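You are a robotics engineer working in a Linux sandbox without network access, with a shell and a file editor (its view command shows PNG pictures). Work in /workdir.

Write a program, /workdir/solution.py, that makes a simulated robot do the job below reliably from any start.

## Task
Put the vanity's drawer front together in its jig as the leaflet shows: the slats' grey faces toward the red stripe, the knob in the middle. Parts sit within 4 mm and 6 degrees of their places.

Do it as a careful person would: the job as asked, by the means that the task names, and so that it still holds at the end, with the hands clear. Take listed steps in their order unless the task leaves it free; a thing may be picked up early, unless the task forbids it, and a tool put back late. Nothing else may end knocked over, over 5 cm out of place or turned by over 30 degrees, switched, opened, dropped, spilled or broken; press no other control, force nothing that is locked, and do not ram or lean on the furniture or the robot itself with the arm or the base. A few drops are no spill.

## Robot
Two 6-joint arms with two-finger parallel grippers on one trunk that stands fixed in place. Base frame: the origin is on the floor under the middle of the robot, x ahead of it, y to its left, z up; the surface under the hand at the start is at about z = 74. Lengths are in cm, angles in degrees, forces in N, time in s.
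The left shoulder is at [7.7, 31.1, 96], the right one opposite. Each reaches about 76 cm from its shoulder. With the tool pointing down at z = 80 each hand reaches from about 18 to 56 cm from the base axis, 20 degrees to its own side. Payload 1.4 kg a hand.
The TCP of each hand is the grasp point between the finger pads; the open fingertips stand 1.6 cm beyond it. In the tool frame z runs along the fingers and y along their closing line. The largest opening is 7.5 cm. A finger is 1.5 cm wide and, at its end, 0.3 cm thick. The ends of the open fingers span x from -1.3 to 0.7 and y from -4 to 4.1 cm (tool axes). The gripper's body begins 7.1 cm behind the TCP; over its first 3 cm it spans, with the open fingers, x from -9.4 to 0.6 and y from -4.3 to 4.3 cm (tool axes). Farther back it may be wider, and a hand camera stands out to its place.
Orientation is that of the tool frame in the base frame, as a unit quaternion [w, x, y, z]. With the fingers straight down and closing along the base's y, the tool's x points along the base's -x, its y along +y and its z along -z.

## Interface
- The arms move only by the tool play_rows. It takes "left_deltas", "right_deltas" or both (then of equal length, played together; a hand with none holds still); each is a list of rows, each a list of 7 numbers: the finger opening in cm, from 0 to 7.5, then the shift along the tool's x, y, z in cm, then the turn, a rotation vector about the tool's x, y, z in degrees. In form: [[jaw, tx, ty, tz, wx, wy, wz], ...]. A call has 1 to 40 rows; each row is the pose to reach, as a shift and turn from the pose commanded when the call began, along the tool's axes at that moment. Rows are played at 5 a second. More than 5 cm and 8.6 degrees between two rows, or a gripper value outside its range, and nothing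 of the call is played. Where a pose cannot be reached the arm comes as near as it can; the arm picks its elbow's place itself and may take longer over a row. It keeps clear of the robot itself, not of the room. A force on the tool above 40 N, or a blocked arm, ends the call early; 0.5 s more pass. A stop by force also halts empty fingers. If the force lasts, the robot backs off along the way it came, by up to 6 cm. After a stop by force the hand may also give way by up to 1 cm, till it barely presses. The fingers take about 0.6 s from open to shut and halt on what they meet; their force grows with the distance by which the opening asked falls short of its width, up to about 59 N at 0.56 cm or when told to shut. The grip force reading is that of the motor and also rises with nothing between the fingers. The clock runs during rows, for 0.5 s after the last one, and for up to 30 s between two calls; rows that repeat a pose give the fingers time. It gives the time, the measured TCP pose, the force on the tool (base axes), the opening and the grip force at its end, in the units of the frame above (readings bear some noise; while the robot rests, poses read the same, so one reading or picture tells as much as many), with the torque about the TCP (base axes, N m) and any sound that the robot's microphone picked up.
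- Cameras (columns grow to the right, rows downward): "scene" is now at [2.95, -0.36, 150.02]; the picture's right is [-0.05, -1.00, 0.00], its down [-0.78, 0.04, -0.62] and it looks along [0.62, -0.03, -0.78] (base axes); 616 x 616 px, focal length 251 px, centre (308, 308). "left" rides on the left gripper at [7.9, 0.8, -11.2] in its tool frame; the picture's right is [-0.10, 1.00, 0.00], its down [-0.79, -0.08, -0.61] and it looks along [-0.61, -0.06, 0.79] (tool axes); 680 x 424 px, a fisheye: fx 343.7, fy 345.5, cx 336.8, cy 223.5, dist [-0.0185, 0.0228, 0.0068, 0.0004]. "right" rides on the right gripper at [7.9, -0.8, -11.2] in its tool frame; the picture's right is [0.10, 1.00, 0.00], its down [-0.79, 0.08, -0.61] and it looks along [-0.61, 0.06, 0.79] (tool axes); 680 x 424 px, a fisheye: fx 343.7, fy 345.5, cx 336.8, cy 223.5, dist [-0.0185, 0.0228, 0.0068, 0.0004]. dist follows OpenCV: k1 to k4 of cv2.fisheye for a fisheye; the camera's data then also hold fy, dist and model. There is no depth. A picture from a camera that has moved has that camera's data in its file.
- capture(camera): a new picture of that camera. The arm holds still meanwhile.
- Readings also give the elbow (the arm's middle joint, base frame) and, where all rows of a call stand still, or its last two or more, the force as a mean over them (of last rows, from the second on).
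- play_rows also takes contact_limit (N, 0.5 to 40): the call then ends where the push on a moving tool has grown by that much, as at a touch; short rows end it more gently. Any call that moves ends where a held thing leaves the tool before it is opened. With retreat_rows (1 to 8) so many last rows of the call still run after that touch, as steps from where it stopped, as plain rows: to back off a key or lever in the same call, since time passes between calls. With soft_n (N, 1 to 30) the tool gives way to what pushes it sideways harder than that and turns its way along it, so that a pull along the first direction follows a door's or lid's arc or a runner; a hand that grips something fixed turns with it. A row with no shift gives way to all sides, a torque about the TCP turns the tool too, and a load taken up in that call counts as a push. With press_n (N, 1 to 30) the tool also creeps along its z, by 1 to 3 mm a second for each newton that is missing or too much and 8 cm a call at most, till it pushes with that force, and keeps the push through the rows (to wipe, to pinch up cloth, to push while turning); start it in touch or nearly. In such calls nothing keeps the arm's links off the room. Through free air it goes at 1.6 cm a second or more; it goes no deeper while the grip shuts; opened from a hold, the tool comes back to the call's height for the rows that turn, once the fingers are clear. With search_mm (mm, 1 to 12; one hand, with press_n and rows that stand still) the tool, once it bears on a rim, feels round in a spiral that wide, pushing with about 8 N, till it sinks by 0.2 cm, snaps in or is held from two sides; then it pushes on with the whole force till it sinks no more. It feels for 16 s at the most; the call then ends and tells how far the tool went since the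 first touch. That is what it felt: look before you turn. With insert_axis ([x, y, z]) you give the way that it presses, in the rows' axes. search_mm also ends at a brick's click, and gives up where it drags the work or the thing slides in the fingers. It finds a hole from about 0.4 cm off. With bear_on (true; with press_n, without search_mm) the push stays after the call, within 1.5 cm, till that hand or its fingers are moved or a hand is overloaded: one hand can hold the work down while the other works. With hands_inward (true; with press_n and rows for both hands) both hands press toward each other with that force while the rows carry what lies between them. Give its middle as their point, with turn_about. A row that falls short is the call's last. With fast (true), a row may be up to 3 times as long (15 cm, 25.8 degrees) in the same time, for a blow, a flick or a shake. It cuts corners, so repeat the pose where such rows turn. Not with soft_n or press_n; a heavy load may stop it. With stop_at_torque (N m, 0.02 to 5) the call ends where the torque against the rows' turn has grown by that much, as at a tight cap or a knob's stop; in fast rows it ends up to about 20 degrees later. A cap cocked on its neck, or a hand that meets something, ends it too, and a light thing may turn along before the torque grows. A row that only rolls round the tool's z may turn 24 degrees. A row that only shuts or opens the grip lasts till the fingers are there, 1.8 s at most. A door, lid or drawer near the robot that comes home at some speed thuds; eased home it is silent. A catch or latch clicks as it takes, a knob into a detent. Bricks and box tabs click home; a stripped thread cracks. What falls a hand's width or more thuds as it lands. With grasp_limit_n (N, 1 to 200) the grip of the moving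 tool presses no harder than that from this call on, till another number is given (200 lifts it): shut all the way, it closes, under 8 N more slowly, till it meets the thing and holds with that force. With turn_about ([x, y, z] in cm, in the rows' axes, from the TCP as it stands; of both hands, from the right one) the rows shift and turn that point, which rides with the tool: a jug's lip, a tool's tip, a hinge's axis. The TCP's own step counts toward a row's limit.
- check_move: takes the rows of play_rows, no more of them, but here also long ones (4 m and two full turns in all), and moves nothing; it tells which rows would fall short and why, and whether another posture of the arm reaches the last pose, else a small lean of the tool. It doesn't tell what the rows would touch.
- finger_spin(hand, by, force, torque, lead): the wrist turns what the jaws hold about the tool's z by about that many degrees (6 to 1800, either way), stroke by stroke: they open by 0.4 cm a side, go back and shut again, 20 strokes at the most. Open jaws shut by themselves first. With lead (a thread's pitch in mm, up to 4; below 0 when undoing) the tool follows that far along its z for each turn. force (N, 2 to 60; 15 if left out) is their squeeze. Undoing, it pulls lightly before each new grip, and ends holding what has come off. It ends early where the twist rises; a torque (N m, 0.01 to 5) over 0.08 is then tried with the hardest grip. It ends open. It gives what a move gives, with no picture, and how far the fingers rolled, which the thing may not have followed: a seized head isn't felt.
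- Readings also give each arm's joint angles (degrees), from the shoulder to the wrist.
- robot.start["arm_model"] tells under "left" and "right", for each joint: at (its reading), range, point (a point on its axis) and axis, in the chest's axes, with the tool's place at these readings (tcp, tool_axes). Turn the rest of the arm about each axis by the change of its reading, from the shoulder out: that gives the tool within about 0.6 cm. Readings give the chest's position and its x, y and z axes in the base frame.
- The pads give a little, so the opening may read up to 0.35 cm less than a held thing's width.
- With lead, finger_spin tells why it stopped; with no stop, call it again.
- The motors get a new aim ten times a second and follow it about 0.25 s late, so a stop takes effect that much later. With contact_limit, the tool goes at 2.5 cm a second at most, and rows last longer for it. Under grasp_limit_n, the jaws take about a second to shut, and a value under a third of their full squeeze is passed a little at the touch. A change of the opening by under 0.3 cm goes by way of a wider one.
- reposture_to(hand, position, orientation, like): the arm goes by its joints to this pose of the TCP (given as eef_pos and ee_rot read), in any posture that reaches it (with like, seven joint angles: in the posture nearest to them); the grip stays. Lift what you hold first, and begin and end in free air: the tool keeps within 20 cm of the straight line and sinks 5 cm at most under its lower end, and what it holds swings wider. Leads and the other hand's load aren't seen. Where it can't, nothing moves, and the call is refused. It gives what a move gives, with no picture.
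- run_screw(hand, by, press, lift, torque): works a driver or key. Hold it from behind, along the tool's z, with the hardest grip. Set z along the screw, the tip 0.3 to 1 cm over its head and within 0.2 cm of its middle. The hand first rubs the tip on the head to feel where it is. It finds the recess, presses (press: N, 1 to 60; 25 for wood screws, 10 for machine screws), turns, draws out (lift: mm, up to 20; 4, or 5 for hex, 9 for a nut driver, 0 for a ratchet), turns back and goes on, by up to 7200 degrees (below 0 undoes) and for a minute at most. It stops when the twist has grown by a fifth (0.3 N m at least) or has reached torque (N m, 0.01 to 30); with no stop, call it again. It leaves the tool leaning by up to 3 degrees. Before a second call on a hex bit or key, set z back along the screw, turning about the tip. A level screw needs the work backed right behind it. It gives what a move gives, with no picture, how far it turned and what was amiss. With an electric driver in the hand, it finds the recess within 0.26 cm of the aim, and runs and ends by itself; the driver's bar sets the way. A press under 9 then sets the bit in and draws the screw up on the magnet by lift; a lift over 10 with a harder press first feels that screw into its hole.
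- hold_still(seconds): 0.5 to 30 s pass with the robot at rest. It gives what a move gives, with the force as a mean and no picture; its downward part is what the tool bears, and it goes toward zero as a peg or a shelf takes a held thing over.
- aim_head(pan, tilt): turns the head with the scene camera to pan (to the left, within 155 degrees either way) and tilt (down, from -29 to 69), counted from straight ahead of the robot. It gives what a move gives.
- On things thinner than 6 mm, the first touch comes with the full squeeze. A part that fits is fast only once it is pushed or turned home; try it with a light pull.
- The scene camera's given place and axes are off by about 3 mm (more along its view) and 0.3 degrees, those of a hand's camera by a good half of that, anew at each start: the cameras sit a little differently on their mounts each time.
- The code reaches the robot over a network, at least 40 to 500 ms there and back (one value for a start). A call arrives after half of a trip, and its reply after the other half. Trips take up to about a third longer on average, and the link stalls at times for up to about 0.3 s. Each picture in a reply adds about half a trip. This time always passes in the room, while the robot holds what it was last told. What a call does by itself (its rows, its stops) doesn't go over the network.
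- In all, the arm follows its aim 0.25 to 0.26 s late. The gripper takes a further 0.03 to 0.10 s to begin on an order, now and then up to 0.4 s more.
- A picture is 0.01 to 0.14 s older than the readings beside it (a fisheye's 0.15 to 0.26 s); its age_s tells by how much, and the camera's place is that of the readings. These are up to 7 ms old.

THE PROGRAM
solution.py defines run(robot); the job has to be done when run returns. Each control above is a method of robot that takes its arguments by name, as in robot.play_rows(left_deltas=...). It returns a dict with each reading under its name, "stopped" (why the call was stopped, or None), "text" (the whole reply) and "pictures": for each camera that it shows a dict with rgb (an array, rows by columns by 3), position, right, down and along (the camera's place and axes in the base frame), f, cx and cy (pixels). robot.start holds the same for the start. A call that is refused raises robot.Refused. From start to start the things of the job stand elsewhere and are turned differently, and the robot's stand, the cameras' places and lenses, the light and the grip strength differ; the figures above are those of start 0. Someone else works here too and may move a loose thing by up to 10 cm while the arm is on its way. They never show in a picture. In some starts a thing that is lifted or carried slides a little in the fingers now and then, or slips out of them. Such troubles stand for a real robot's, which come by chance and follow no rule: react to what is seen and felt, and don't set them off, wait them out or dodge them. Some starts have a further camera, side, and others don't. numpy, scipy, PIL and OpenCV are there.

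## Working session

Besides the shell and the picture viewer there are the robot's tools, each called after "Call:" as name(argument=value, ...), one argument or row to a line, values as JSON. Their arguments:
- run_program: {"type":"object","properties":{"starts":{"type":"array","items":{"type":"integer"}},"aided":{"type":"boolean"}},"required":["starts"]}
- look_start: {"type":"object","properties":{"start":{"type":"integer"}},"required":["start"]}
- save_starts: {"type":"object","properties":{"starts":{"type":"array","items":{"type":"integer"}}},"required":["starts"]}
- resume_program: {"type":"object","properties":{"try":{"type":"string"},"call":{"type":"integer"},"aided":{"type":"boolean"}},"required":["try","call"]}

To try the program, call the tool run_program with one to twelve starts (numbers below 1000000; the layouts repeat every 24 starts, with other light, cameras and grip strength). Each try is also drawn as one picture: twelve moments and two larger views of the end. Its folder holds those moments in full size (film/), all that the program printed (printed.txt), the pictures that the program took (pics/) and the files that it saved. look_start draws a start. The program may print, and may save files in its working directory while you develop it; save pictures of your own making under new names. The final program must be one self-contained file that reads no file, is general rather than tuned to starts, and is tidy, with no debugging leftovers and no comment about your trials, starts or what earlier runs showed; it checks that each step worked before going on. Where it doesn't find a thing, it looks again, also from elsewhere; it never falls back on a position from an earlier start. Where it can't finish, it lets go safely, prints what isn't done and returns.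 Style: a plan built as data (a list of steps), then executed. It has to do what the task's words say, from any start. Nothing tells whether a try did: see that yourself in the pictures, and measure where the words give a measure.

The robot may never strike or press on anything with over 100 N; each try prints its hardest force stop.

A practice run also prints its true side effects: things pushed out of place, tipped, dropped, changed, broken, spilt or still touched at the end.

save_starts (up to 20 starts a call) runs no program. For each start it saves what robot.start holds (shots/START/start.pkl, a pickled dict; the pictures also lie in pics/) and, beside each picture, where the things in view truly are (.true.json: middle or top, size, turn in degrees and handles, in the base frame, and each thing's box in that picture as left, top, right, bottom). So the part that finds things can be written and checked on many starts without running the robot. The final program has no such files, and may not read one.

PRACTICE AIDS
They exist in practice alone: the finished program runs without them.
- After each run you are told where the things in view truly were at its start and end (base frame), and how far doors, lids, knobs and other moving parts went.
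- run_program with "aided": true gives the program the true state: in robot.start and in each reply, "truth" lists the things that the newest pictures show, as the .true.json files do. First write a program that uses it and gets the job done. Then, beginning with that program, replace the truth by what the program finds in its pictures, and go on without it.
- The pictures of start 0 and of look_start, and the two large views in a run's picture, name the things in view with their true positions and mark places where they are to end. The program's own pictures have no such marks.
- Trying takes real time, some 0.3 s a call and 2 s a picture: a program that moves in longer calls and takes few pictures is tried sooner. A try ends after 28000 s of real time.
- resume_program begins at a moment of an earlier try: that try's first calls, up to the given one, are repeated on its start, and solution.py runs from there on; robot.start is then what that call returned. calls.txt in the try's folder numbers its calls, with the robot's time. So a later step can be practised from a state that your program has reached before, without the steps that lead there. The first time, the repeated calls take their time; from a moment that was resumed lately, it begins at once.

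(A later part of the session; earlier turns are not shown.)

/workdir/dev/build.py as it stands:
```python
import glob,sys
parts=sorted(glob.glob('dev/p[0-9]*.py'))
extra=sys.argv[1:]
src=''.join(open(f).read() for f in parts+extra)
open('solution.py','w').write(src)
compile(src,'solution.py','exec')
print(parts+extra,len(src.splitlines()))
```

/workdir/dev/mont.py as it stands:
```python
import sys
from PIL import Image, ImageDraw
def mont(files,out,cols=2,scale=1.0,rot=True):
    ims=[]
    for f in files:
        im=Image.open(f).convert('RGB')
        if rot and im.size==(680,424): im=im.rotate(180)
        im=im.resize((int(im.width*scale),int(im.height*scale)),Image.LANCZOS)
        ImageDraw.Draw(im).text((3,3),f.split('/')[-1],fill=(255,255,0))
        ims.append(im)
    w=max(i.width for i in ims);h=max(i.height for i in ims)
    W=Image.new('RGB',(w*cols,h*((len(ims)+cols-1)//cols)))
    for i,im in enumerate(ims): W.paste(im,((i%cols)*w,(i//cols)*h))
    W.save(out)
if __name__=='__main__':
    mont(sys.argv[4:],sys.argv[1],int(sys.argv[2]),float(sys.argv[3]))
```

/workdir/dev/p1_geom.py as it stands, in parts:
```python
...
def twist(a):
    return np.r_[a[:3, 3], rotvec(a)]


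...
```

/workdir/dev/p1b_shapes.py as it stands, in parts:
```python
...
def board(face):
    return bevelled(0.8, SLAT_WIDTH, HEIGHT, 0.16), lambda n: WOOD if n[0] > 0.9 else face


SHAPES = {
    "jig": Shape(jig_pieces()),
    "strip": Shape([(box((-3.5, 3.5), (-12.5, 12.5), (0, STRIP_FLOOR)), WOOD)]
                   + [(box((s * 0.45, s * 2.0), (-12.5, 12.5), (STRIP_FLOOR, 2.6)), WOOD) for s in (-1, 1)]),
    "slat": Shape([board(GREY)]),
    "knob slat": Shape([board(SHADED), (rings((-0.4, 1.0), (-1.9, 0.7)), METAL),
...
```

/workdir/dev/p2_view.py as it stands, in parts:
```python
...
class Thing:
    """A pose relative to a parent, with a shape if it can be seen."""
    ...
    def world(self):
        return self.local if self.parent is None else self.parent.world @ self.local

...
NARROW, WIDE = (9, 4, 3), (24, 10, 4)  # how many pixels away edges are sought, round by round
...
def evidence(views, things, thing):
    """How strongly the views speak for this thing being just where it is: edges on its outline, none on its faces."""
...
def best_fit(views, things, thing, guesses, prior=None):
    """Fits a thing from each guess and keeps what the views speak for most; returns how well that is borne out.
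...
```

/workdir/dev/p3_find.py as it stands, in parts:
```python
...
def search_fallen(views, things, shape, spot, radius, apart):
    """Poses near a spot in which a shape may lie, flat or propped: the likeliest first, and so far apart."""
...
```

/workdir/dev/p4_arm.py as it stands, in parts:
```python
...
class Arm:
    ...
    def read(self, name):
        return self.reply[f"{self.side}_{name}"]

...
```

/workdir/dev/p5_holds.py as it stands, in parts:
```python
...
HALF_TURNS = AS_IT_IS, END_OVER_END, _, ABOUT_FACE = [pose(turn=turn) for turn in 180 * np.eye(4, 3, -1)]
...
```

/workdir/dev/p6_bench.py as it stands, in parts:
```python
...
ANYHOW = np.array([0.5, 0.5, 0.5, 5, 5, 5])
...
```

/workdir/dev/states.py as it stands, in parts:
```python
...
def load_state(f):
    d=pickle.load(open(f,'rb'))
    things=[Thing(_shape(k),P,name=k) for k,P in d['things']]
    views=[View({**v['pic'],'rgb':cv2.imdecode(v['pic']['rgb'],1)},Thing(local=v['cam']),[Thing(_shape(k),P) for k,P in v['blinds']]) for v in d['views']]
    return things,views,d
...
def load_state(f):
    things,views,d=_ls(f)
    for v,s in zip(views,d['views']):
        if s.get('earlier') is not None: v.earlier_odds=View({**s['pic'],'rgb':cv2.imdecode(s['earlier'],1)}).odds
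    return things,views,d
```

```bash
cd /workdir; python3 dev/build.py >/dev/null; for s in 102 107; do echo "#### $s"; grep -n -A14 'find_fallen\|pick_up\|== take' runs/016_start$s/log.txt | grep -v truth | cut -c1-220 | sed -n 14,90p; done
```

```text
#### 102
--
105:== find_fallen [] 103s
106- right go<rise n12 t85.6 at [ 29.   -41.97  99.02] err [0.   0.04 0.02] F[0.9, 0.1, 0.3] w0.0 
108-      likely [ 43.02 -20.27  74.63 -22.99 -87.46 -25.39]
109-      likely [  38.86  -18.08   82.33  -39.19 -154.8   -10.37]
110- right go<rise n20 t94.5 at [ 38.13 -23.77  92.97] err [ 0.02 -0.05 -0.03] F[0.3, 0.0, -0.8] w7.48 
112-  fit#22 r9 jig:0.98
113-      tool [ 0.05 -0.05  0.04  0.18  0.08  0.12] 
114- right go<rise n26 t101.3 at [ 38.14 -16.75  93.07] err [0.02 0.07 0.05] F[0.7, -0.6, -1.2] w7.48 
116-  fit#23 r9 jig:0.99
117-      tool [-0.08 -0.01 -0.    0.05 -0.05  0.02] 
118-      likely [ 43.22 -19.94  74.6  -22.14 -89.91 -25.57]
119-      likely [ 43.02 -19.87  75.42 -25.84 -92.27 -27.81]
--
125:== pick_up [('slat', 'right', -6.5)] 213s
126- right go<rise n17 t136.0 at [ 39.   -17.15  82.74] err [-0.01 -0.01  0.05] F[0.5, -0.1, 0.0] w5.41 
127-   hold right [   0.98   -0.     -4.08  115.7    -0.   -137.89] 3.2 2.2 rough tool z [ 0.11 -0.11 -0.99]
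128:== take [] 243s
130-  fit#26 r24 jig:0.99 slat:0.28
131-      tool [-0.09 -0.02 -0.01 -0.02  0.28  0.04] 
132-      slat [ 0.07  0.02 -0.1  -0.47 -1.74  0.92]  at [ 43.18 -19.95  74.77 113.22 -29.36 106.49]
133-!! TROUBLE in take the slat is no longer where it was seen
134:!! TROUBLE in pick_up the slat is no longer where it was seen
135-== back_off [] 246s
136-== back_off [] 246s
137- right ease<back_off n17 t141.1 at [ 38.95 -17.12  91.63] err [-0.05  0.02 -0.04] F[-0.4, -1.0, -0.6] w5.41 
138:== find_fallen [] 248s
139- right go<rise n10 t144.0 at [ 28.99 -41.98  98.86] err [-0.01  0.02 -0.14] F[-1.0, 0.6, -1.3] w5.41 
141-      likely [ 43.01 -20.13  74.53 -22.34 -88.16 -28.71]
142- right go<rise n20 t152.7 at [ 38.1  -23.54  93.05] err [0.01 0.03 0.05] F[-1.1, -0.4, -0.3] w7.51 
144-  fit#27 r9 jig:0.98
145-      tool [-0.02  0.06  0.03 -0.02 -0.05  0.01] 
146- right go<rise n26 t159.6 at [ 38.13 -16.76  93.01] err [ 0.06 -0.05  0.01] F[-0.3, -0.4, -0.7] w7.51 
148-  fit#28 r9 jig:0.99
149-      tool [-0.04 -0.01 -0.02  0.05 -0.01 -0.07] 
150-      likely [ 43.22 -19.98  74.6  -19.23 -89.75 -29.27]
151-      likely [ 42.82 -19.75  74.96 106.23 -14.82 103.44]
152-      likely [ 42.77 -20.19  75.88  88.57 -45.72 124.58]
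--
157:== pick_up [('slat', 'right', -6.5)] 304s
158- right go<rise n17 t185.2 at [ 38.96 -17.19  82.64] err [-0.04  0.04 -0.05] F[-1.0, -0.8, 0.5] w5.39 
159-   hold right [   0.98   -0.     -4.08  115.7    -0.   -137.89] 3.2 2.2 rough tool z [ 0.11 -0.1  -0.99]
160:== take [] 327s
162-  fit#31 r24 jig:0.99 slat:0.32
163-      tool [-0.08 -0.03 -0.   -0.04  0.31  0.09] 
164-      slat [ 0.07  0.03 -0.1  -0.36 -1.15  0.65]  at [ 43.18 -19.96  74.74 112.98 -29.47 107.04]
165-!! TROUBLE in take the slat is no longer where it was seen
166:!! TROUBLE in pick_up the slat is no longer where it was seen
167-== back_off [] 330s
168-== back_off [] 330s
169- right ease<back_off n17 t190.3 at [ 39.05 -17.23  91.67] err [ 0.05 -0.    0.04] F[-0.3, 0.7, -0.5] w5.39 
170:== find_fallen [] 333s
171- right go<rise n10 t193.2 at [ 28.95 -42.12  98.83] err [-0.05 -0.12 -0.17] F[-0.2, 0.4, -0.4] w5.39 
173-      likely [ 43.01 -20.13  74.51 -25.67 -88.48 -26.51]
174- right go<rise n20 t202.6 at [ 38.12 -23.58  92.99] err [ 0.03 -0.   -0.01] F[0.5, 0.1, -0.2] w7.51 
176-  fit#32 r9 jig:0.98
177-      tool [-0.    0.04  0.02  0.02 -0.04  0.02] 
178- right go<rise n26 t209.6 at [ 38.11 -16.65  93.05] err [0.03 0.06 0.05] F[-0.4, -0.2, -0.6] w7.51 
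180-  fit#33 r9 jig:0.99
181-      tool [-0.05 -0.01 -0.04 -0.07  0.01  0.04] 
182-      likely [ 43.24 -19.95  74.58 -20.01 -89.62 -27.64]
183-      likely [ 43.07 -19.97  75.2  -18.99 -89.21 -28.11]
184-      likely [ 42.83 -20.08  75.64 108.35 -39.49 108.68]
--
189:== pick_up [('slat', 'right', -6.5)] 416s
190- right go<rise n17 t239.1 at [ 38.98 -17.25  82.71] err [-0.03 -0.01  0.01] F[0.0, 0.3, -0.3] w5.42 
191-   hold right [   0.98   -0.     -4.08  115.7    -0.   -137.89] 3.2 2.2 rough tool z [ 0.11 -0.1  -0.99]
192:== take [] 436s
194-  fit#36 r24 jig:0.99 slat:0.37
195-      tool [-0.06 -0.05  0.01  0.01  0.23  0.04] 
196-      slat [ 0.07  0.03 -0.09 -0.41 -1.3   0.76]  at [ 43.18 -19.96  74.77 113.29 -29.57 106.82]
197-!! TROUBLE in take the slat is no longer where it was seen
198:!! TROUBLE in pick_up the slat is no longer where it was seen
199-== back_off [] 440s
200-== back_off [] 440s
201- right ease<back_off n17 t244.1 at [ 38.92 -17.19  91.58] err [-0.09  0.05 -0.05] F[-0.4, -0.6, -0.1] w5.42 
202:== find_fallen [] 443s
#### 107
--
105:== find_fallen [] 134s
106- right go<rise n13 t94.6 at [ 28.97 -42.03  98.89] err [-0.03 -0.03 -0.11] F[-0.1, 1.0, -0.4] w0.0 
108-      likely [ 40.84 -16.23  74.93  84.12 -61.78 100.03]
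109-      likely [ 36.53 -14.17  83.02 -62.06 133.56 -97.45]
110- right go<rise n20 t104.5 at [ 35.91 -19.68  92.88] err [-0.02 -0.   -0.12] F[0.3, 1.2, -0.3] w7.51 
112-  fit#22 r9 jig:0.93
113-      tool [-0.01 -0.01  0.    0.03 -0.02 -0.08] 
114- right go<rise n26 t111.1 at [ 35.91 -12.75  92.99] err [-0.02  0.04 -0.01] F[-0.8, 0.8, -0.5] w7.51 
116-  fit#23 r9 jig:0.99
117-      tool [-0.13  0.02 -0.04  0.02 -0.08 -0.01] 
118-      likely [ 41.33 -16.03  74.72 -38.72 -87.17 -52.5 ]
119-      likely [ 40.94 -16.27  75.1   80.03 -65.92 101.58]
--
125:== pick_up [('slat', 'right', -3.27)] 216s
126- right go<rise n20 t136.4 at [ 39.4  -13.02  82.63] err [-0.06  0.02 -0.01] F[-0.6, -0.1, -0.4] w5.42 
127-   hold right [   1.     -0.     -3.8   127.28    0.   -127.28] 3.2 2.2 rough tool z [-0.02  0.01 -1.  ]
128:== take [] 231s
130-  fit#26 r24 jig:0.99 slat:0.29
131-      tool [-0.07  0.04  0.02  0.1   0.05  0.02] 
132-      slat [ 0.13  0.04 -0.07 -0.17 -1.46  0.27]  at [ 41.32 -16.13  74.72  94.83 -51.78  90.69]
133-!! TROUBLE in take the slat is no longer where it was seen
134:!! TROUBLE in pick_up the slat is no longer where it was seen
135-== back_off [] 234s
136-== back_off [] 234s
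137- right ease<back_off n17 t141.2 at [ 39.39 -12.94  91.38] err [-0.06  0.1  -0.08] F[-0.9, -0.8, 0.0] w5.42 
138:== find_fallen [] 236s
139- right go<rise n13 t144.6 at [ 28.97 -42.03  99.09] err [-0.03 -0.03  0.1 ] F[0.9, 0.3, -1.2] w5.42 
141-      likely [ 40.26 -16.33  75.99  72.66 -62.36  99.91]
142-      likely [ 36.53 -14.17  83.02 -62.06 133.56 -97.45]
143- right go<rise n20 t153.5 at [ 35.42 -19.84  92.89] err [ 0.08 -0.07 -0.11] F[-0.8, -0.5, -0.6] w7.49 
145-  fit#27 r9 jig:0.95
146-      tool [ 0.07 -0.05  0.02  0.06  0.04  0.05] 
147- right go<rise n26 t160.1 at [ 35.44 -12.9   93.08] err [ 0.06 -0.03  0.07] F[0.6, 1.1, 0.0] w7.49 
149-  fit#28 r9 jig:0.99
150-      tool [-0.02 -0.    0.    0.03  0.08 -0.04] 
151-      likely [ 41.26 -16.1   74.79 -34.94 -88.92 -54.64]
152-      likely [ 40.85 -16.38  74.95  80.06 -73.75 101.26]
--
158:== pick_up [('slat', 'right', -3.27)] 296s
159- right go<rise n20 t186.7 at [ 39.45 -13.01  82.66] err [0.   0.06 0.01] F[0.7, 1.0, -0.4] w5.37 
160-   hold right [   1.     -0.     -3.8   127.28    0.   -127.28] 3.2 2.2 rough tool z [-0.01  0.01 -1.  ]
161:== take [] 317s
163-  fit#31 r24 jig:0.99 slat:0.38
164-      tool [ 0.06  0.08  0.    0.06 -0.07 -0.11] 
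165-      slat [ 0.16  0.05 -0.08 -0.24 -1.38  0.05]  at [ 41.31 -16.13  74.73  94.72 -51.73  90.72]
166-!! TROUBLE in take the slat is no longer where it was seen
167:!! TROUBLE in pick_up the slat is no longer where it was seen
168-== back_off [] 319s
169-== back_off [] 319s
170- right ease<back_off n17 t191.5 at [ 39.4  -13.12  91.52] err [-0.05 -0.05  0.06] F[-1.2, -0.5, 0.3] w5.37 
171:== find_fallen [] 322s
172- right go<rise n13 t194.8 at [ 28.78 -42.01  98.95] err [-0.22 -0.02 -0.05] F[-0.6, 0.7, -0.2] w5.37 
174-      likely [ 40.91 -16.2   74.71 -35.34 -84.87 -47.37]
175-      likely [  36.69  -14.73   83.62   91.34 -112.47  103.77]
176- right go<rise n20 t203.9 at [ 35.96 -19.63  93.07] err [-0.03  0.01  0.07] F[-0.9, -0.2, -1.2] w7.51 
178-  fit#32 r9 jig:0.94
179-      tool [ 0.02 -0.02  0.02  0.02 -0.01  0.02] 
180- right go<rise n26 t210.5 at [ 35.99 -12.83  92.99] err [-0.02 -0.08 -0.01] F[1.5, -0.1, 0.3] w7.51 
182-  fit#33 r9 jig:0.99
183-      tool [-0.04  0.01  0.    0.04  0.03  0.  ] 
184-      likely [ 41.31 -16.02  74.73 -37.68 -85.97 -53.97]
185-      likely [ 40.91 -16.19  75.32  77.71 -72.94 106.07]
--
206:== pick_up [('slat', 'right', -3.27)] 440s
207- right go<rise n20 t266.5 at [ 39.66 -12.91  82.63] err [ 0.1   0.08 -0.  ] F[0.6, -0.6, 0.1] w5.4 
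208-   hold right [  1.    0.    3.8  -0.  -90.   -0. ] 3.2 2.2 rough tool z [-0.03  0.   -1.  ]
209:== take [] 457s
211-  fit#40 r24 jig:0.99 slat:0.29
212-      tool [ 0.03  0.05  0.04  0.02 -0.11 -0.06] 
213-      slat [ 0.16 -0.05  0.08 -0.32  1.3  -0.35]  at [ 41.31 -16.14  74.73 -44.3  -78.99 -44.63]
214-!! TROUBLE in take the slat is no longer where it was seen
215:!! TROUBLE in pick_up the slat is no longer where it was seen
216-== back_off [] 459s
217-== back_off [] 459s
218- right ease<back_off n17 t271.3 at [ 39.57 -12.9   91.51] err [ 0.01  0.09 -0.01] F[0.6, 0.4, -0.1] w5.4 
219:== find_fallen [] 461s
```

```bash
cd /workdir; sed -n 105,133p runs/016_start102/log.txt | cut -c1-260; ls runs/016_start102 | head -60; python3 dev/mont.py v/a.jpg 2 0.8 runs/016_start102/fit_024a.jpg runs/016_start102/fit_025b.jpg runs/016_start102/fit_026a.jpg runs/016_start107/fit_026a.jpg
```

```text
== find_fallen [] 103s
 right go<rise n12 t85.6 at [ 29.   -41.97  99.02] err [0.   0.04 0.02] F[0.9, 0.1, 0.3] w0.0 
   truth plsla [42.6, -19.9, 74.4] y-30 t90
      likely [ 43.02 -20.27  74.63 -22.99 -87.46 -25.39]
      likely [  38.86  -18.08   82.33  -39.19 -154.8   -10.37]
 right go<rise n20 t94.5 at [ 38.13 -23.77  92.97] err [ 0.02 -0.05 -0.03] F[0.3, 0.0, -0.8] w7.48 
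   truth plsla [42.6, -19.9, 74.4] y-30 t90
  fit#22 r9 jig:0.98
      tool [ 0.05 -0.05  0.04  0.18  0.08  0.12] 
 right go<rise n26 t101.3 at [ 38.14 -16.75  93.07] err [0.02 0.07 0.05] F[0.7, -0.6, -1.2] w7.48 
   truth plsla [42.6, -19.9, 74.4] y-30 t90
  fit#23 r9 jig:0.99
      tool [-0.08 -0.01 -0.    0.05 -0.05  0.02] 
      likely [ 43.22 -19.94  74.6  -22.14 -89.91 -25.57]
      likely [ 43.02 -19.87  75.42 -25.84 -92.27 -27.81]
      likely [ 42.69 -20.34  75.99  87.19 -38.46 119.5 ]
  fit#24 best [  8   9   9   8 -24 -16] slat:0.65
      slat [ 0.11 -0.01 -0.06  0.26  2.8   4.6 ]  at [ 43.26 -19.98  74.71 -24.67 -86.03 -22.2 ]
  fit#25 best [  8   8 -16 -16] slat:0.60
      slat [  -0.01    0.     -0.01 -179.93   -0.62    0.23]  at [ 43.27 -19.98  74.7  111.63 -27.46 107.77]
== pick_up [('slat', 'right', -6.5)] 213s
 right go<rise n17 t136.0 at [ 39.   -17.15  82.74] err [-0.01 -0.01  0.05] F[0.5, -0.1, 0.0] w5.41 
   hold right [   0.98   -0.     -4.08  115.7    -0.   -137.89] 3.2 2.2 rough tool z [ 0.11 -0.11 -0.99]
== take [] 243s
   truth plsla [42.6, -19.9, 74.4] y-30 t90
  fit#26 r24 jig:0.99 slat:0.28
      tool [-0.09 -0.02 -0.01 -0.02  0.28  0.04] 
      slat [ 0.07  0.02 -0.1  -0.47 -1.74  0.92]  at [ 43.18 -19.95  74.77 113.22 -29.36 106.49]
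!! TROUBLE in take the slat is no longer where it was seen
calls.txt
film
film.png
fit_005a.jpg
fit_006a.jpg
fit_007a.jpg
fit_008a.jpg
fit_009a.jpg
fit_010a.jpg
fit_011a.jpg
fit_012a.jpg
fit_013a.jpg
fit_014a.jpg
fit_015a.jpg
fit_016a.jpg
fit_017a.jpg
fit_018a.jpg
fit_019a.jpg
fit_020a.jpg
fit_021a.jpg
fit_022a.jpg
fit_023a.jpg
fit_024a.jpg
fit_024b.jpg
fit_025a.jpg
fit_025b.jpg
fit_026a.jpg
fit_027a.jpg
fit_028a.jpg
fit_029a.jpg
fit_029b.jpg
fit_030a.jpg
fit_030b.jpg
fit_031a.jpg
fit_032a.jpg
fit_033a.jpg
fit_034a.jpg
fit_034b.jpg
fit_035a.jpg
fit_035b.jpg
fit_036a.jpg
fit_037a.jpg
fit_038a.jpg
fit_039a.jpg
fit_039b.jpg
fit_040a.jpg
fit_040b.jpg
fit_041a.jpg
log.txt
pics
printed.txt
solution.py
state_022_head.pkl
state_024_fallen.pkl
state_027_head.pkl
state_029_fallen.pkl
state_032_head.pkl
state_034_fallen.pkl
state_037_head.pkl
state_039_fallen.pkl
```

View /workdir/v/a.jpg

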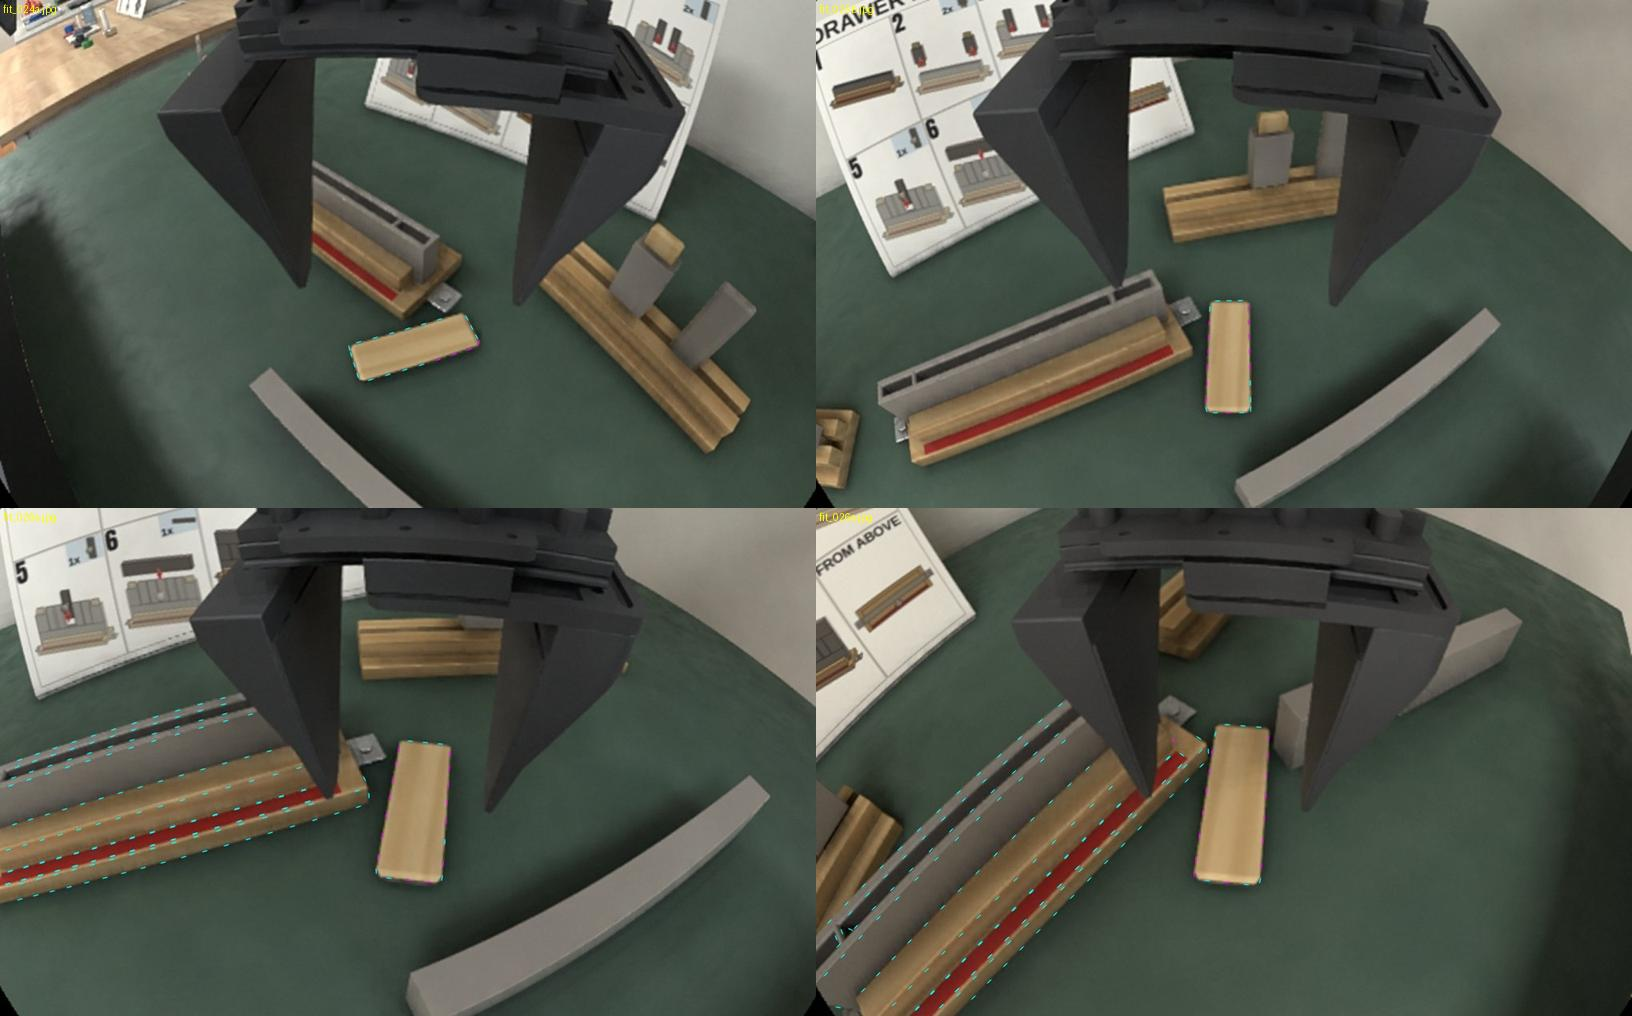

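```bash
cd /workdir; ls runs/016_start107/pics | tail -30 | head -20; cat dev/states.py; python3 - <<'E'
import cv2,glob,numpy as np
out=[]
for f,(x,y) in (('runs/016_start107/fit_026a.jpg',(520,370)),('runs/016_start102/fit_026a.jpg',(515,380))):
    im=cv2.imread(f); out.append(cv2.resize(im[y-125:y+125,x-100:x+100],None,fx=4,fy=4,interpolation=cv2.INTER_CUBIC))
cv2.imwrite('v/a.jpg',np.hstack(out))
E
```

```text
055_right.json
055_right.png
059_scene.json
059_scene.png
062_right.json
062_right.png
064_right.json
064_right.png
067_right.json
067_right.png
070_scene.json
070_scene.png
072_right.json
072_right.png
075_right.json
075_right.png
078_right.json
078_right.png
080_right.json
080_right.png
def _shape(k): return SHAPES[k] if isinstance(k,str) else hand_shape(k)
def load_state(f):
    d=pickle.load(open(f,'rb'))
    things=[Thing(_shape(k),P,name=k) for k,P in d['things']]
    views=[View({**v['pic'],'rgb':cv2.imdecode(v['pic']['rgb'],1)},Thing(local=v['cam']),[Thing(_shape(k),P) for k,P in v['blinds']]) for v in d['views']]
    return things,views,d
_ls=load_state
def load_state(f):
    things,views,d=_ls(f)
    for v,s in zip(views,d['views']):
        if s.get('earlier') is not None: v.earlier_odds=View({**s['pic'],'rgb':cv2.imdecode(s['earlier'],1)}).odds
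    return things,views,d
```

View /workdir/v/a.jpg

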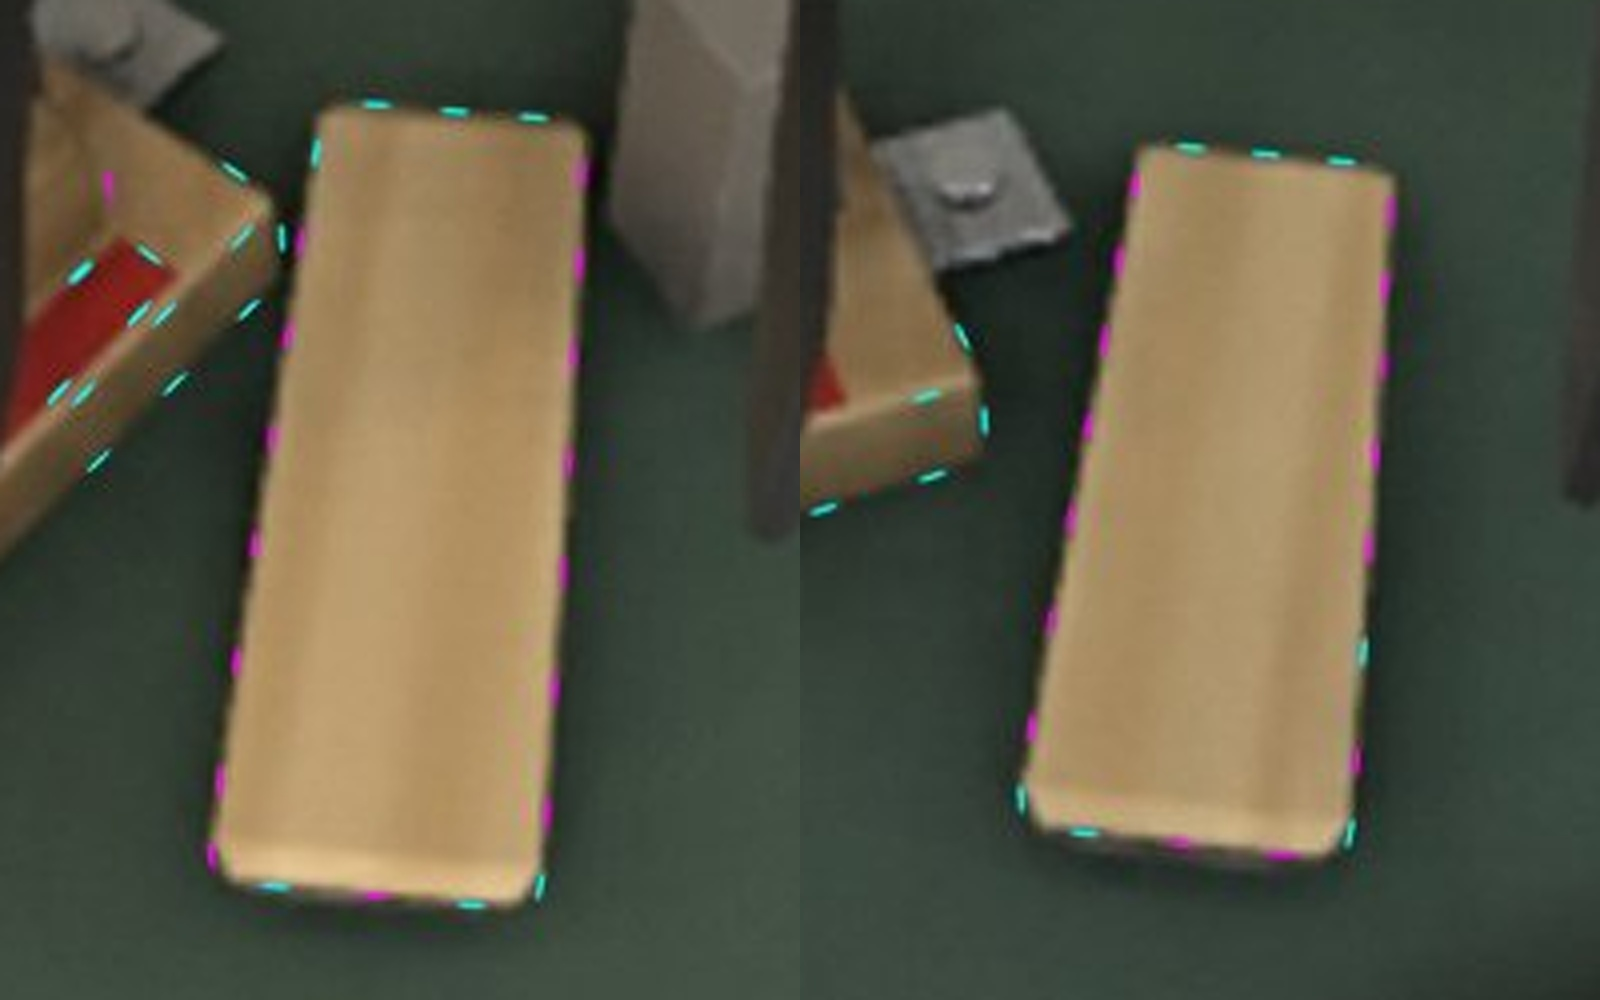

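```bash
cd /workdir; grep -n 'fit#\|== ' runs/016_start107/log.txt | sed -n 20,40p | cut -c1-120; python3 - <<'E'
import cv2,glob,numpy as np
out=[]
for f,(x,y) in (('runs/016_start107/fit_020a.jpg',(515,380)),('runs/016_start107/fit_021a.jpg',(515,380))):
    im=cv2.imread(f); out.append(cv2.resize(im[y-125:y+125,x-100:x+100],None,fx=4,fy=4,interpolation=cv2.INTER_CUBIC))
cv2.imwrite('v/a.jpg',np.hstack(out))
E
```

```text
59:  fit#14 best [46 46 46] strip:0.79
61:  fit#15 r9 jig:0.94 strip:0.80
64:  fit#16 r9 jig:0.94 strip:0.95 slat:0.94 stile:0.96 slat:0.83
70:== inspect [] 88s
73:  fit#17 best [73 72 72] strip:0.95
75:  fit#18 r9 jig:0.93 strip:0.95 slat:0.94 stile:0.94 slat:0.83
78:  fit#19 r9 jig:0.93 strip:0.95 slat:0.94 stile:0.94 slat:0.83
86:== take [] 103s
88:  fit#20 r9 jig:0.84 strip:0.95 slat:0.89 stile:0.94 slat:0.88
94:  fit#21 r9 jig:0.90 strip:0.93 slat:0.89 stile:0.88 slat:0.79
102:== back_off [] 133s
103:== back_off [] 133s
105:== find_fallen [] 134s
112:  fit#22 r9 jig:0.93
116:  fit#23 r9 jig:0.99
121:  fit#24 best [  4   4 -19  -2   4 -11] slat:0.60
123:  fit#25 best [  5   5 -14 -14] slat:0.67
125:== pick_up [('slat', 'right', -3.27)] 216s
128:== take [] 231s
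130:  fit#26 r24 jig:0.99 slat:0.29
135:== back_off [] 234s
```

View /workdir/v/a.jpg

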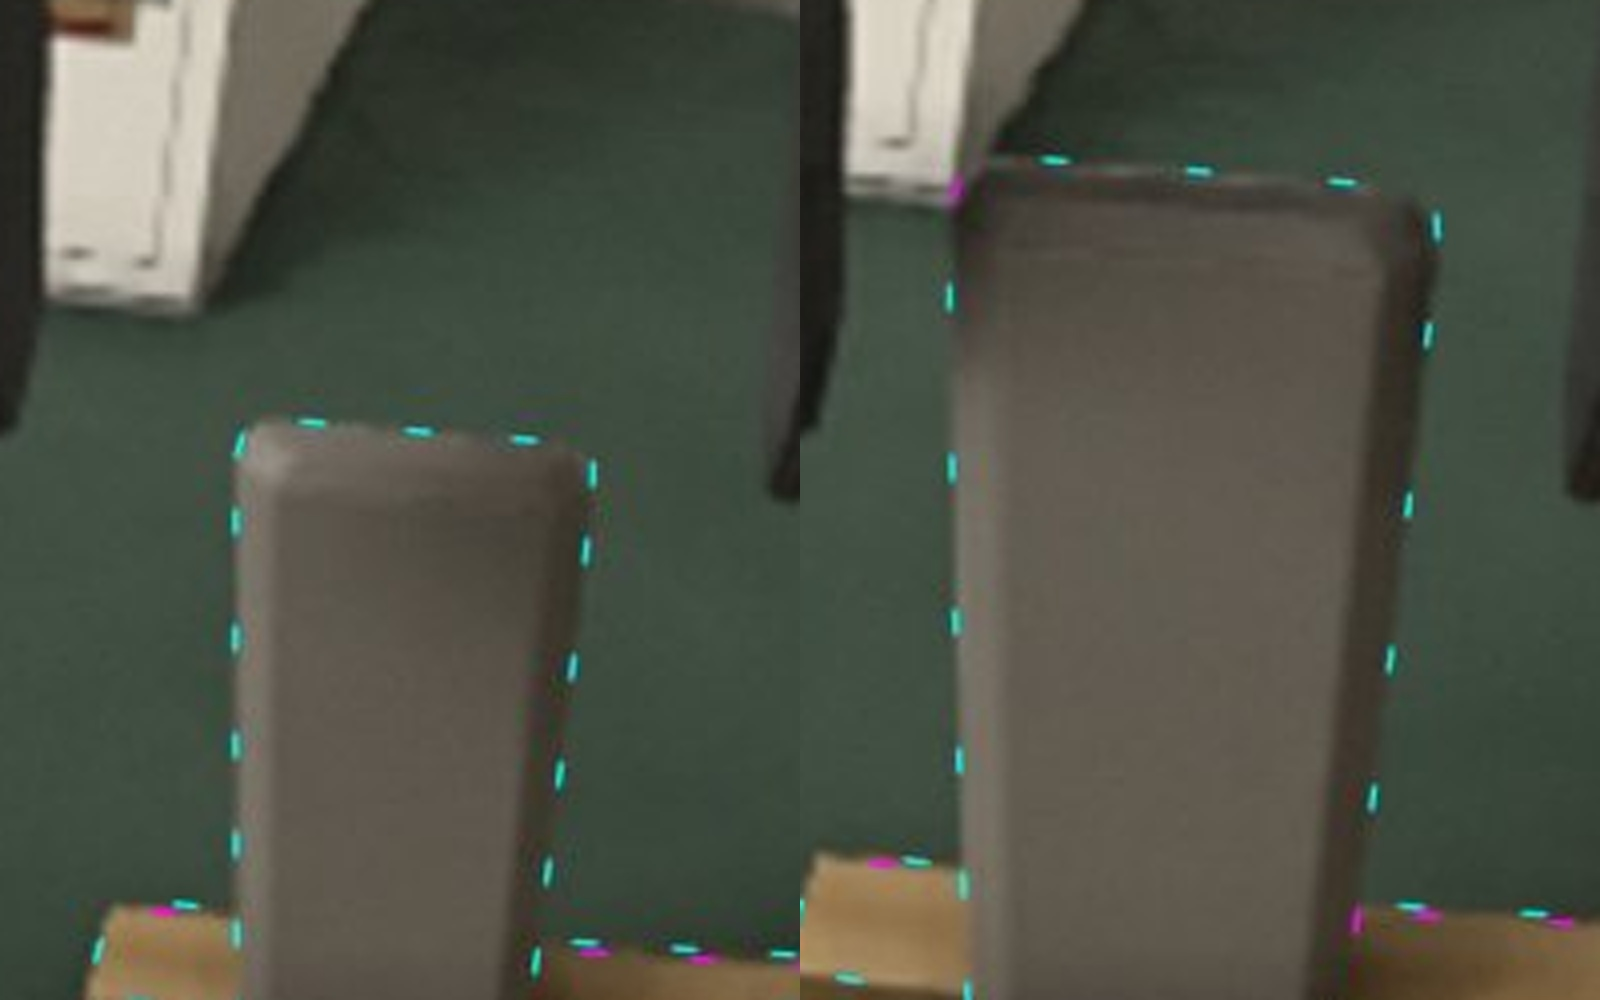

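```bash
cd /workdir; sed -i 's/lambda n: WOOD if n\[0\] > 0.9 else face/lambda n: WOOD if n[0] > 0.5 else face/' dev/p1b_shapes.py; cat dev/load.py; cat > dev/t_fall.py <<'E'
import sys
exec(open('dev/load.py').read());exec(open('dev/states.py').read())
for f in sys.argv[1:]:
    things,views,d=load_state(f)
    shape=SHAPES[d['kind']]; part=Thing(shape,name=d['kind'])
    places=search_fallen(views,things,shape,d['spot'],d['radius'],d['apart'])
    hv=views[:2]
    s1=best_fit(hv,things+[part],part,[(p,ANYHOW,WIDE,0) for p in places[:6]])
    s2=best_fit(hv,things+[part],part,[(part.local@t,ANYHOW/2,NARROW,0) for t in HALF_TURNS])
    print(f,round(s1,2),round(s2,2),round(evidence(hv,things+[part],part),1),twist(part.world),'x-axis',part.world[:3,0])
E
python3 dev/t_fall.py runs/016_start102/state_024_fallen.pkl runs/016_start107/state_024_fallen.pkl
```

```text
import glob,pickle,json,time,sys
for f in sorted(glob.glob('/workdir/dev/p[0-9]*.py')): exec(compile(open(f).read(),f,'exec'))
exec(open('/workdir/dev/dbg.py').read().replace("'knob'","'knob slat'").replace("'rail'","'top rail'"))
runs/016_start102/state_024_fallen.pkl 0.9 0.88 40.7 [ 43.26 -19.99  74.72 111.36 -27.8  107.77] x-axis [0.04 0.02 1.  ]
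runs/016_start107/state_024_fallen.pkl 0.92 0.95 36.5 [ 41.38 -16.17  74.6   93.62 -50.43  91.39] x-axis [ 0.02 -0.01  1.  ]
```

```bash
cd /workdir; for s in 100 106; do echo "#### $s"; cat runs/016_start$s/printed.txt; awk '/== find_fallen/{f=1} f' runs/016_start$s/log.txt | grep -v 'back_off\|^      tool' | cut -c1-200 | head -70; done
```

```text
#### 100
('knob slat', 'left', 0.0) Trying again: dropped
Trying again: the fallen knob slat was not found
Trying again: the left arm was stopped: it fell short
Trying again: the fallen knob slat was not found
Stopped: the fallen knob slat was not found. Not done: knob slat
== find_fallen [] 106s
 left go<rise n10 t82.7 at [28.92 42.19 98.87] err [-0.08  0.19 -0.12] F[-0.1, -0.9, 0.0] w0.01 
   truth knsla [54.5, 24.0, 75.5] y240 t90
      likely [ 54.99  22.97  75.85 -81.96  38.15  -2.9 ]
      likely [ 16.29  44.46  75.71 -93.88  46.7   56.26]
 left go<rise n22 t90.8 at [49.28 18.92 93.07] err [ 0.02 -0.03  0.07] F[-4.9, 0.9, -0.8] w7.5 
   truth knsla [54.5, 24.0, 75.5] y240 t90
  fit#22 r9 jig:0.95
 left go<rise n26 t97.3 at [50.07 26.43 92.94] err [-0.01  0.02 -0.06] F[0.6, 0.4, -0.4] w7.5 
   truth knsla [54.5, 24.0, 75.5] y240 t90
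  fit#23 r9 jig:0.96
      likely [ 62.02  12.49  78.55  43.8   32.24 -40.78]
      likely [ 61.76  11.93  78.97  48.    34.16 -45.26]
      likely [ 62.78  12.57  78.54  32.17  35.08 -36.18]
  fit#24 best [-24 -16 -28 -29 -20 -16] knob slat:0.41
      knob slat [-0.04 -1.22  0.03 11.78 -0.52 -5.11]  at [ 61.09  11.85  78.08  53.34  29.96 -49.52]
  fit#25 best [-17 -17 -19 -19] knob slat:0.39
      knob slat [  -0.02    0.01    0.01 -179.89   -0.3    -0.72]  at [  61.09   11.85   78.11 -110.75   57.15   33.92]
 left go<rise n26 t125.1 at [11.29 41.04 92.93] err [-0.03  0.02 -0.08] F[-0.2, -0.3, 0.3] w7.5 
   truth knsla [54.5, 24.0, 75.5] y240 t90
  fit#26 r9 jig:0.30
 left go<rise n26 t131.6 at [11.33 47.79 92.81] err [-0.04 -0.11 -0.19] F[-0.5, -0.1, 0.2] w7.5 
   truth knsla [54.5, 24.0, 75.5] y240 t90
  fit#27 r9 
      likely [  3.63  43.36  75.26  39.98  94.2  -32.49]
      likely [  3.66  43.6   76.5   18.08 115.23  -9.34]
      likely [  3.46  43.66  75.81  25.14 102.22 -24.08]
  fit#28 best [-21 -16 -23 -22 -18 -21] knob slat:0.44
      knob slat [ -1.71   0.28  -0.82 -31.99  17.63 -14.  ]  at [  3.46  43.89  77.09  10.05 118.69  -8.56]
  fit#29 best [-15 -15 -24 -24] knob slat:0.48
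      knob slat [ -0.09   0.03  -0.03 179.43  -1.     3.01]  at [  3.49  43.92  77.19 -89.71  10.7  147.08]
 left go<rise n27 t149.8 at [44.97 13.95 93.24] err [-0.04  0.05  0.24] F[0.7, -0.3, -0.6] w7.5 
   truth knsla [54.5, 24.0, 75.5] y240 t90
  fit#30 r9 jig:0.95
 left go<rise n26 t156.3 at [45.07 20.77 92.98] err [ 0.06 -0.02 -0.02] F[0.3, -0.5, 0.4] w7.5 
   truth knsla [54.5, 24.0, 75.5] y240 t90
  fit#31 r9 jig:0.96
      likely [  59.02    8.2    83.06 -102.58   59.36   33.5 ]
      likely [  59.25    8.43   82.43 -114.34   46.42   15.12]
      likely [ 59.78   8.88  81.85  61.74  31.04 -48.49]
  fit#32 best [ -9 -18 -16 -13 -12 -14] knob slat:0.44
      knob slat [ 0.15  0.24 -0.98 -2.1  -0.9   0.85]  at [  58.84    7.22   83.25 -103.62   59.28   36.07]
  fit#33 best [-9 -9 -8 -8] knob slat:0.41
      knob slat [  0.05   0.    -0.02   0.1   -0.13 179.99]  at [  58.86    7.18   83.22  -65.57 -114.47  -72.22]
!! TROUBLE in find_fallen the fallen knob slat was not found
== find_fallen [] 297s
 left go<rise n10 t176.3 at [29.23 42.04 98.99] err [0.26 0.06 0.02] F[1.2, -0.4, 0.0] w7.5 
   truth knsla [54.5, 24.0, 75.5] y240 t90
      likely [ 55.99  23.59  75.13 -58.92  74.91  30.85]
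      likely [ 50.35  20.39  81.46 159.06   4.56  25.98]
      likely [ 15.61  42.32  77.76 106.24  67.86 -25.16]
 left go<rise n22 t184.7 at [49.3  19.05 92.81] err [-0.14  0.05 -0.18] F[1.0, -0.2, 0.1] w7.5 
   truth knsla [54.5, 24.0, 75.5] y240 t90
  fit#34 r9 jig:0.95
 left go<rise n26 t191.2 at [50.42 27.6  93.19] err [0.12 0.02 0.18] F[1.4, 0.6, 0.8] w7.5 
   truth knsla [54.5, 24.0, 75.5] y240 t90
  fit#35 r9 jig:0.93
      likely [ 61.65  12.02  78.92  47.4   32.24 -43.71]
      likely [ 61.24  12.3   79.55  45.79  27.27 -46.3 ]
      likely [ 62.29  12.34  78.48  42.22  29.32 -43.03]
  fit#36 best [ -6  -8 -27 -26 -25 -25] knob slat:0.45
      knob slat [ 0.42 -1.14 -0.42 13.09 -3.45  3.02]  at [ 60.95  11.7   77.88  58.58  23.08 -46.44]
  fit#37 best [-5 -5 -5 -5] knob slat:0.51
      knob slat [ 0.12 -0.01 -0.03  0.35  0.26  0.5 ]  at [ 61.02  11.68  77.78  59.09  22.9  -45.96]
 left go<rise n26 t212.7 at [45.35 16.87 92.98] err [-0.05 -0.1  -0.03] F[-1.0, 0.2, -0.2] w7.5 
   truth knsla [54.5, 24.0, 75.5] y240 t90
  fit#38 r9 jig:0.94
 left go<rise n26 t219.2 at [45.52 23.85 93.01] err [ 0.07  0.01 -0.01] F[0.7, 0.3, 0.6] w7.5 
   truth knsla [54.5, 24.0, 75.5] y240 t90
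  fit#39 r9 jig:0.96
#### 106
('knob slat', 'left', 0.0) Trying again: dropped
recovered Trying again: dropped
Trying again: the knob slat is no longer where it was seen
Trying again: the knob slat is no longer where it was seen
Stopped: the knob slat is no longer where it was seen. Not done: knob slat
== find_fallen [] 110s
 left go<rise n12 t95.7 at [28.84 42.29 99.04] err [-0.16  0.3   0.04] F[0.3, -0.1, -0.6] w0.0 
   truth knsla [34.0, 10.3, 75.8] y233 t90
      likely [ 33.17   9.98  75.37  95.57  18.39 -68.01]
      likely [  30.2     9.02   83.9    91.69   86.23 -113.31]
 left go<rise n24 t104.5 at [28.28  6.42 92.86] err [ 0.03 -0.12 -0.14] F[0.0, -0.4, 0.1] w7.5 
   truth knsla [34.0, 10.3, 75.8] y233 t90
  fit#22 r9 jig:0.98
 left go<rise n26 t111.4 at [28.27 13.38 93.01] err [ 0.03 -0.06  0.02] F[-0.2, 0.7, -0.3] w7.5 
   truth knsla [34.0, 10.3, 75.8] y233 t90
  fit#23 r9 jig:0.98
      likely [ 33.75  10.04  74.87  99.11  41.33 -86.75]
      likely [ 33.6   10.07  75.63 103.61  34.96 -74.58]
      likely [ 33.36   9.36  74.86 -41.94  77.64  48.27]
  fit#24 best [55 34 55 18 37 19] knob slat:0.97
      knob slat [  0.51   0.14  -0.13   1.26  -2.83 -15.39]  at [ 34.02  10.04  74.4   94.86  54.12 -99.89]
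  fit#25 best [56 56 26 26] knob slat:0.97
      knob slat [ 0.01  0.   -0.    0.05 -0.14 -1.35]  at [  34.02   10.04   74.39   94.48   55.35 -100.91]
== pick_up [('knob slat', 'left', 0.0)] 197s
 left go<rise n36 t140.2 at [32.05  5.73 82.04] err [-0.01 -0.02 -0.02] F[1.3, -0.6, -0.2] w5.19 
   hold left [ -2.45   0.     0.     0.   131.     0.  ] 3.0 2.2 proper tool z [ 0.32  0.59 -0.74]
== take [] 211s
   truth knsla [34.0, 10.3, 75.8] y233 t90
  fit#26 r24 jig:0.99 knob slat:0.94
      knob slat [-0.11 -0.01 -0.01 -0.12 -0.2   0.63]  at [  34.04   10.05   74.5    94.33   54.74 -100.53]
 left go<take n19 t145.8 at [34.18  9.86 76.92] err [-0.09 -0.01 -0.02] F[0.0, -0.2, -0.1] w5.19 
   truth knsla [34.0, 10.3, 75.8] y233 t90
  fit#27 r9 jig:0.96 knob slat:0.94
      knob slat [-0.06  0.03  0.03  0.03  0.01  1.16]  at [ 34.05  10.01  74.56  94.59  53.59 -99.78]
 left grip<take n3 t148.5 at [34.18  9.83 76.93] err [-0.05 -0.04 -0.03] F[-0.7, -0.2, 0.2] w2.77 
 left ease<lift n10 t151.4 at [34.15  9.85 79.76] err [-0.03  0.01 -0.18] F[-0.1, 0.7, -1.0] w2.77 held [-14.05  15.31   3.39  94.47  53.78 -99.93] 
== approach [('knob slat', 'left', 0.0)] 224s
 left go<rise n34 t159.2 at [34.25  9.93 99.61] err [ 0.07  0.11 -0.01] F[0.9, -0.6, -0.3] w2.77 held [-11.73  15.25  24.4    0.58  29.36   1.26] 
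 left go<rise n18 t163.7 at [43.04 -5.12 95.1 ] err [-0.07  0.16 -0.38] F[-0.4, 0.9, -0.4] w2.77 held [-2.57  0.15 21.04  0.52  0.28 -0.27] 
 right go<rise n24 t169.4 at [ 36.91 -21.33  98.89] err [-0.05 -0.07 -0.11] F[0.2, 0.2, -0.2] w7.51 
   truth knsla [44.1, -4.7, 95.0] y6 t1
   truth knsla [44.1, -4.7, 95.0] y6 t1
  fit#28 r9 jig:0.98
  fit#29 best [24 24 24 24 24 26] knob slat:0.96
      knob slat [ 0.17  0.27 -0.06  1.04 -0.1   0.06]  in jig [-2.35  0.42 20.95  1.67  0.23 -0.17]
RECOVERED [-2.35  0.42 20.95  1.67  0.23 -0.17]
 right go<rise n13 t175.4 at [ 29.11 -41.9   98.96] err [ 0.12  0.09 -0.03] F[0.5, -1.7, 1.0] w7.51 
 left put<attempt n4 t177.1 at [42.43  7.21 99.44] err [ 0.13  0.1  -0.24] F[2.4, -3.3, 1.2] w2.77 held [-3.03 12.76 25.31  1.25  0.36  0.21] 
 left put<attempt n1 t178.3 at [ 42.33   9.36 100.77] err [ 0.19 -0.07  0.3 ] F[2.1, -3.9, 1.2] w7.5 held [-3.14 14.93 26.67  1.11 -0.39  0.42] 
== find_fallen [] 256s
 left go<rise n12 t183.6 at [29.03 42.05 99.32] err [0.03 0.05 0.32] F[1.4, 0.6, 1.2] w0.0 
   truth knsla [42.1, 23.2, 75.5] y26 t90
      likely [ 40.61  23.61  77.28  62.46 108.8   70.08]
 left go<rise n20 t191.4 at [35.8  20.18 93.  ] err [ 0.11  0.02 -0.  ] F[0.1, 0.6, 0.0] w7.49 
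   truth knsla [42.1, 23.2, 75.5] y26 t90
  fit#30 r9 jig:0.99
 left go<rise n26 t198.3 at [35.8  27.13 93.1 ] err [0.09 0.07 0.09] F[-0.6, 0.2, 0.5] w7.49 
   truth knsla [42.1, 23.2, 75.5] y26 t90
  fit#31 r9 jig:0.94
      likely [41.62 24.4  75.72 57.19 88.   87.16]
      likely [ 42.5   24.84  75.77 -55.87 -88.89  86.31]
      likely [ 43.41  25.4   76.09 -58.77 -85.94  92.64]
  fit#32 best [40 40 14 29 29 22] knob slat:0.94
      knob slat [ -0.03  -0.24  -0.05 178.81   2.48  -2.18]  at [ 41.58  24.36  75.48 -52.44 -88.84  86.34]
  fit#33 best [40 40 22 22] knob slat:0.94
      knob slat [   0.     -0.      0.01 -179.93    0.1     0.01]  at [41.58 24.36 75.48 57.2  87.5  89.98]
== pick_up [('knob slat', 'left', 0.0)] 302s
 left go<rise n28 t224.9 at [35.79 21.08 84.04] err [0.06 0.06 0.15] F[0.0, 0.3, 0.0] w3.05 
   hold left [  0.     1.8   -4.35  54.34  54.34 -77.6 ] 0.8 2.2 rough tool z [ 0.29  0.19 -0.94]
== take [] 330s
   truth knsla [42.1, 23.2, 75.5] y26 t90
  fit#34 r24 jig:0.97 knob slat:0.91
      knob slat [-0.04  0.02  0.01  0.1  -0.03  0.99]  at [41.61 24.33 75.5  58.18 87.29 90.58]
 left go<take n18 t230.2 at [37.58 22.03 77.9 ] err [ 0.02 -0.15 -0.04] F[0.5, -0.8, -0.3] w3.05 
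   truth knsla [42.1, 23.2, 75.5] y26 t90
```

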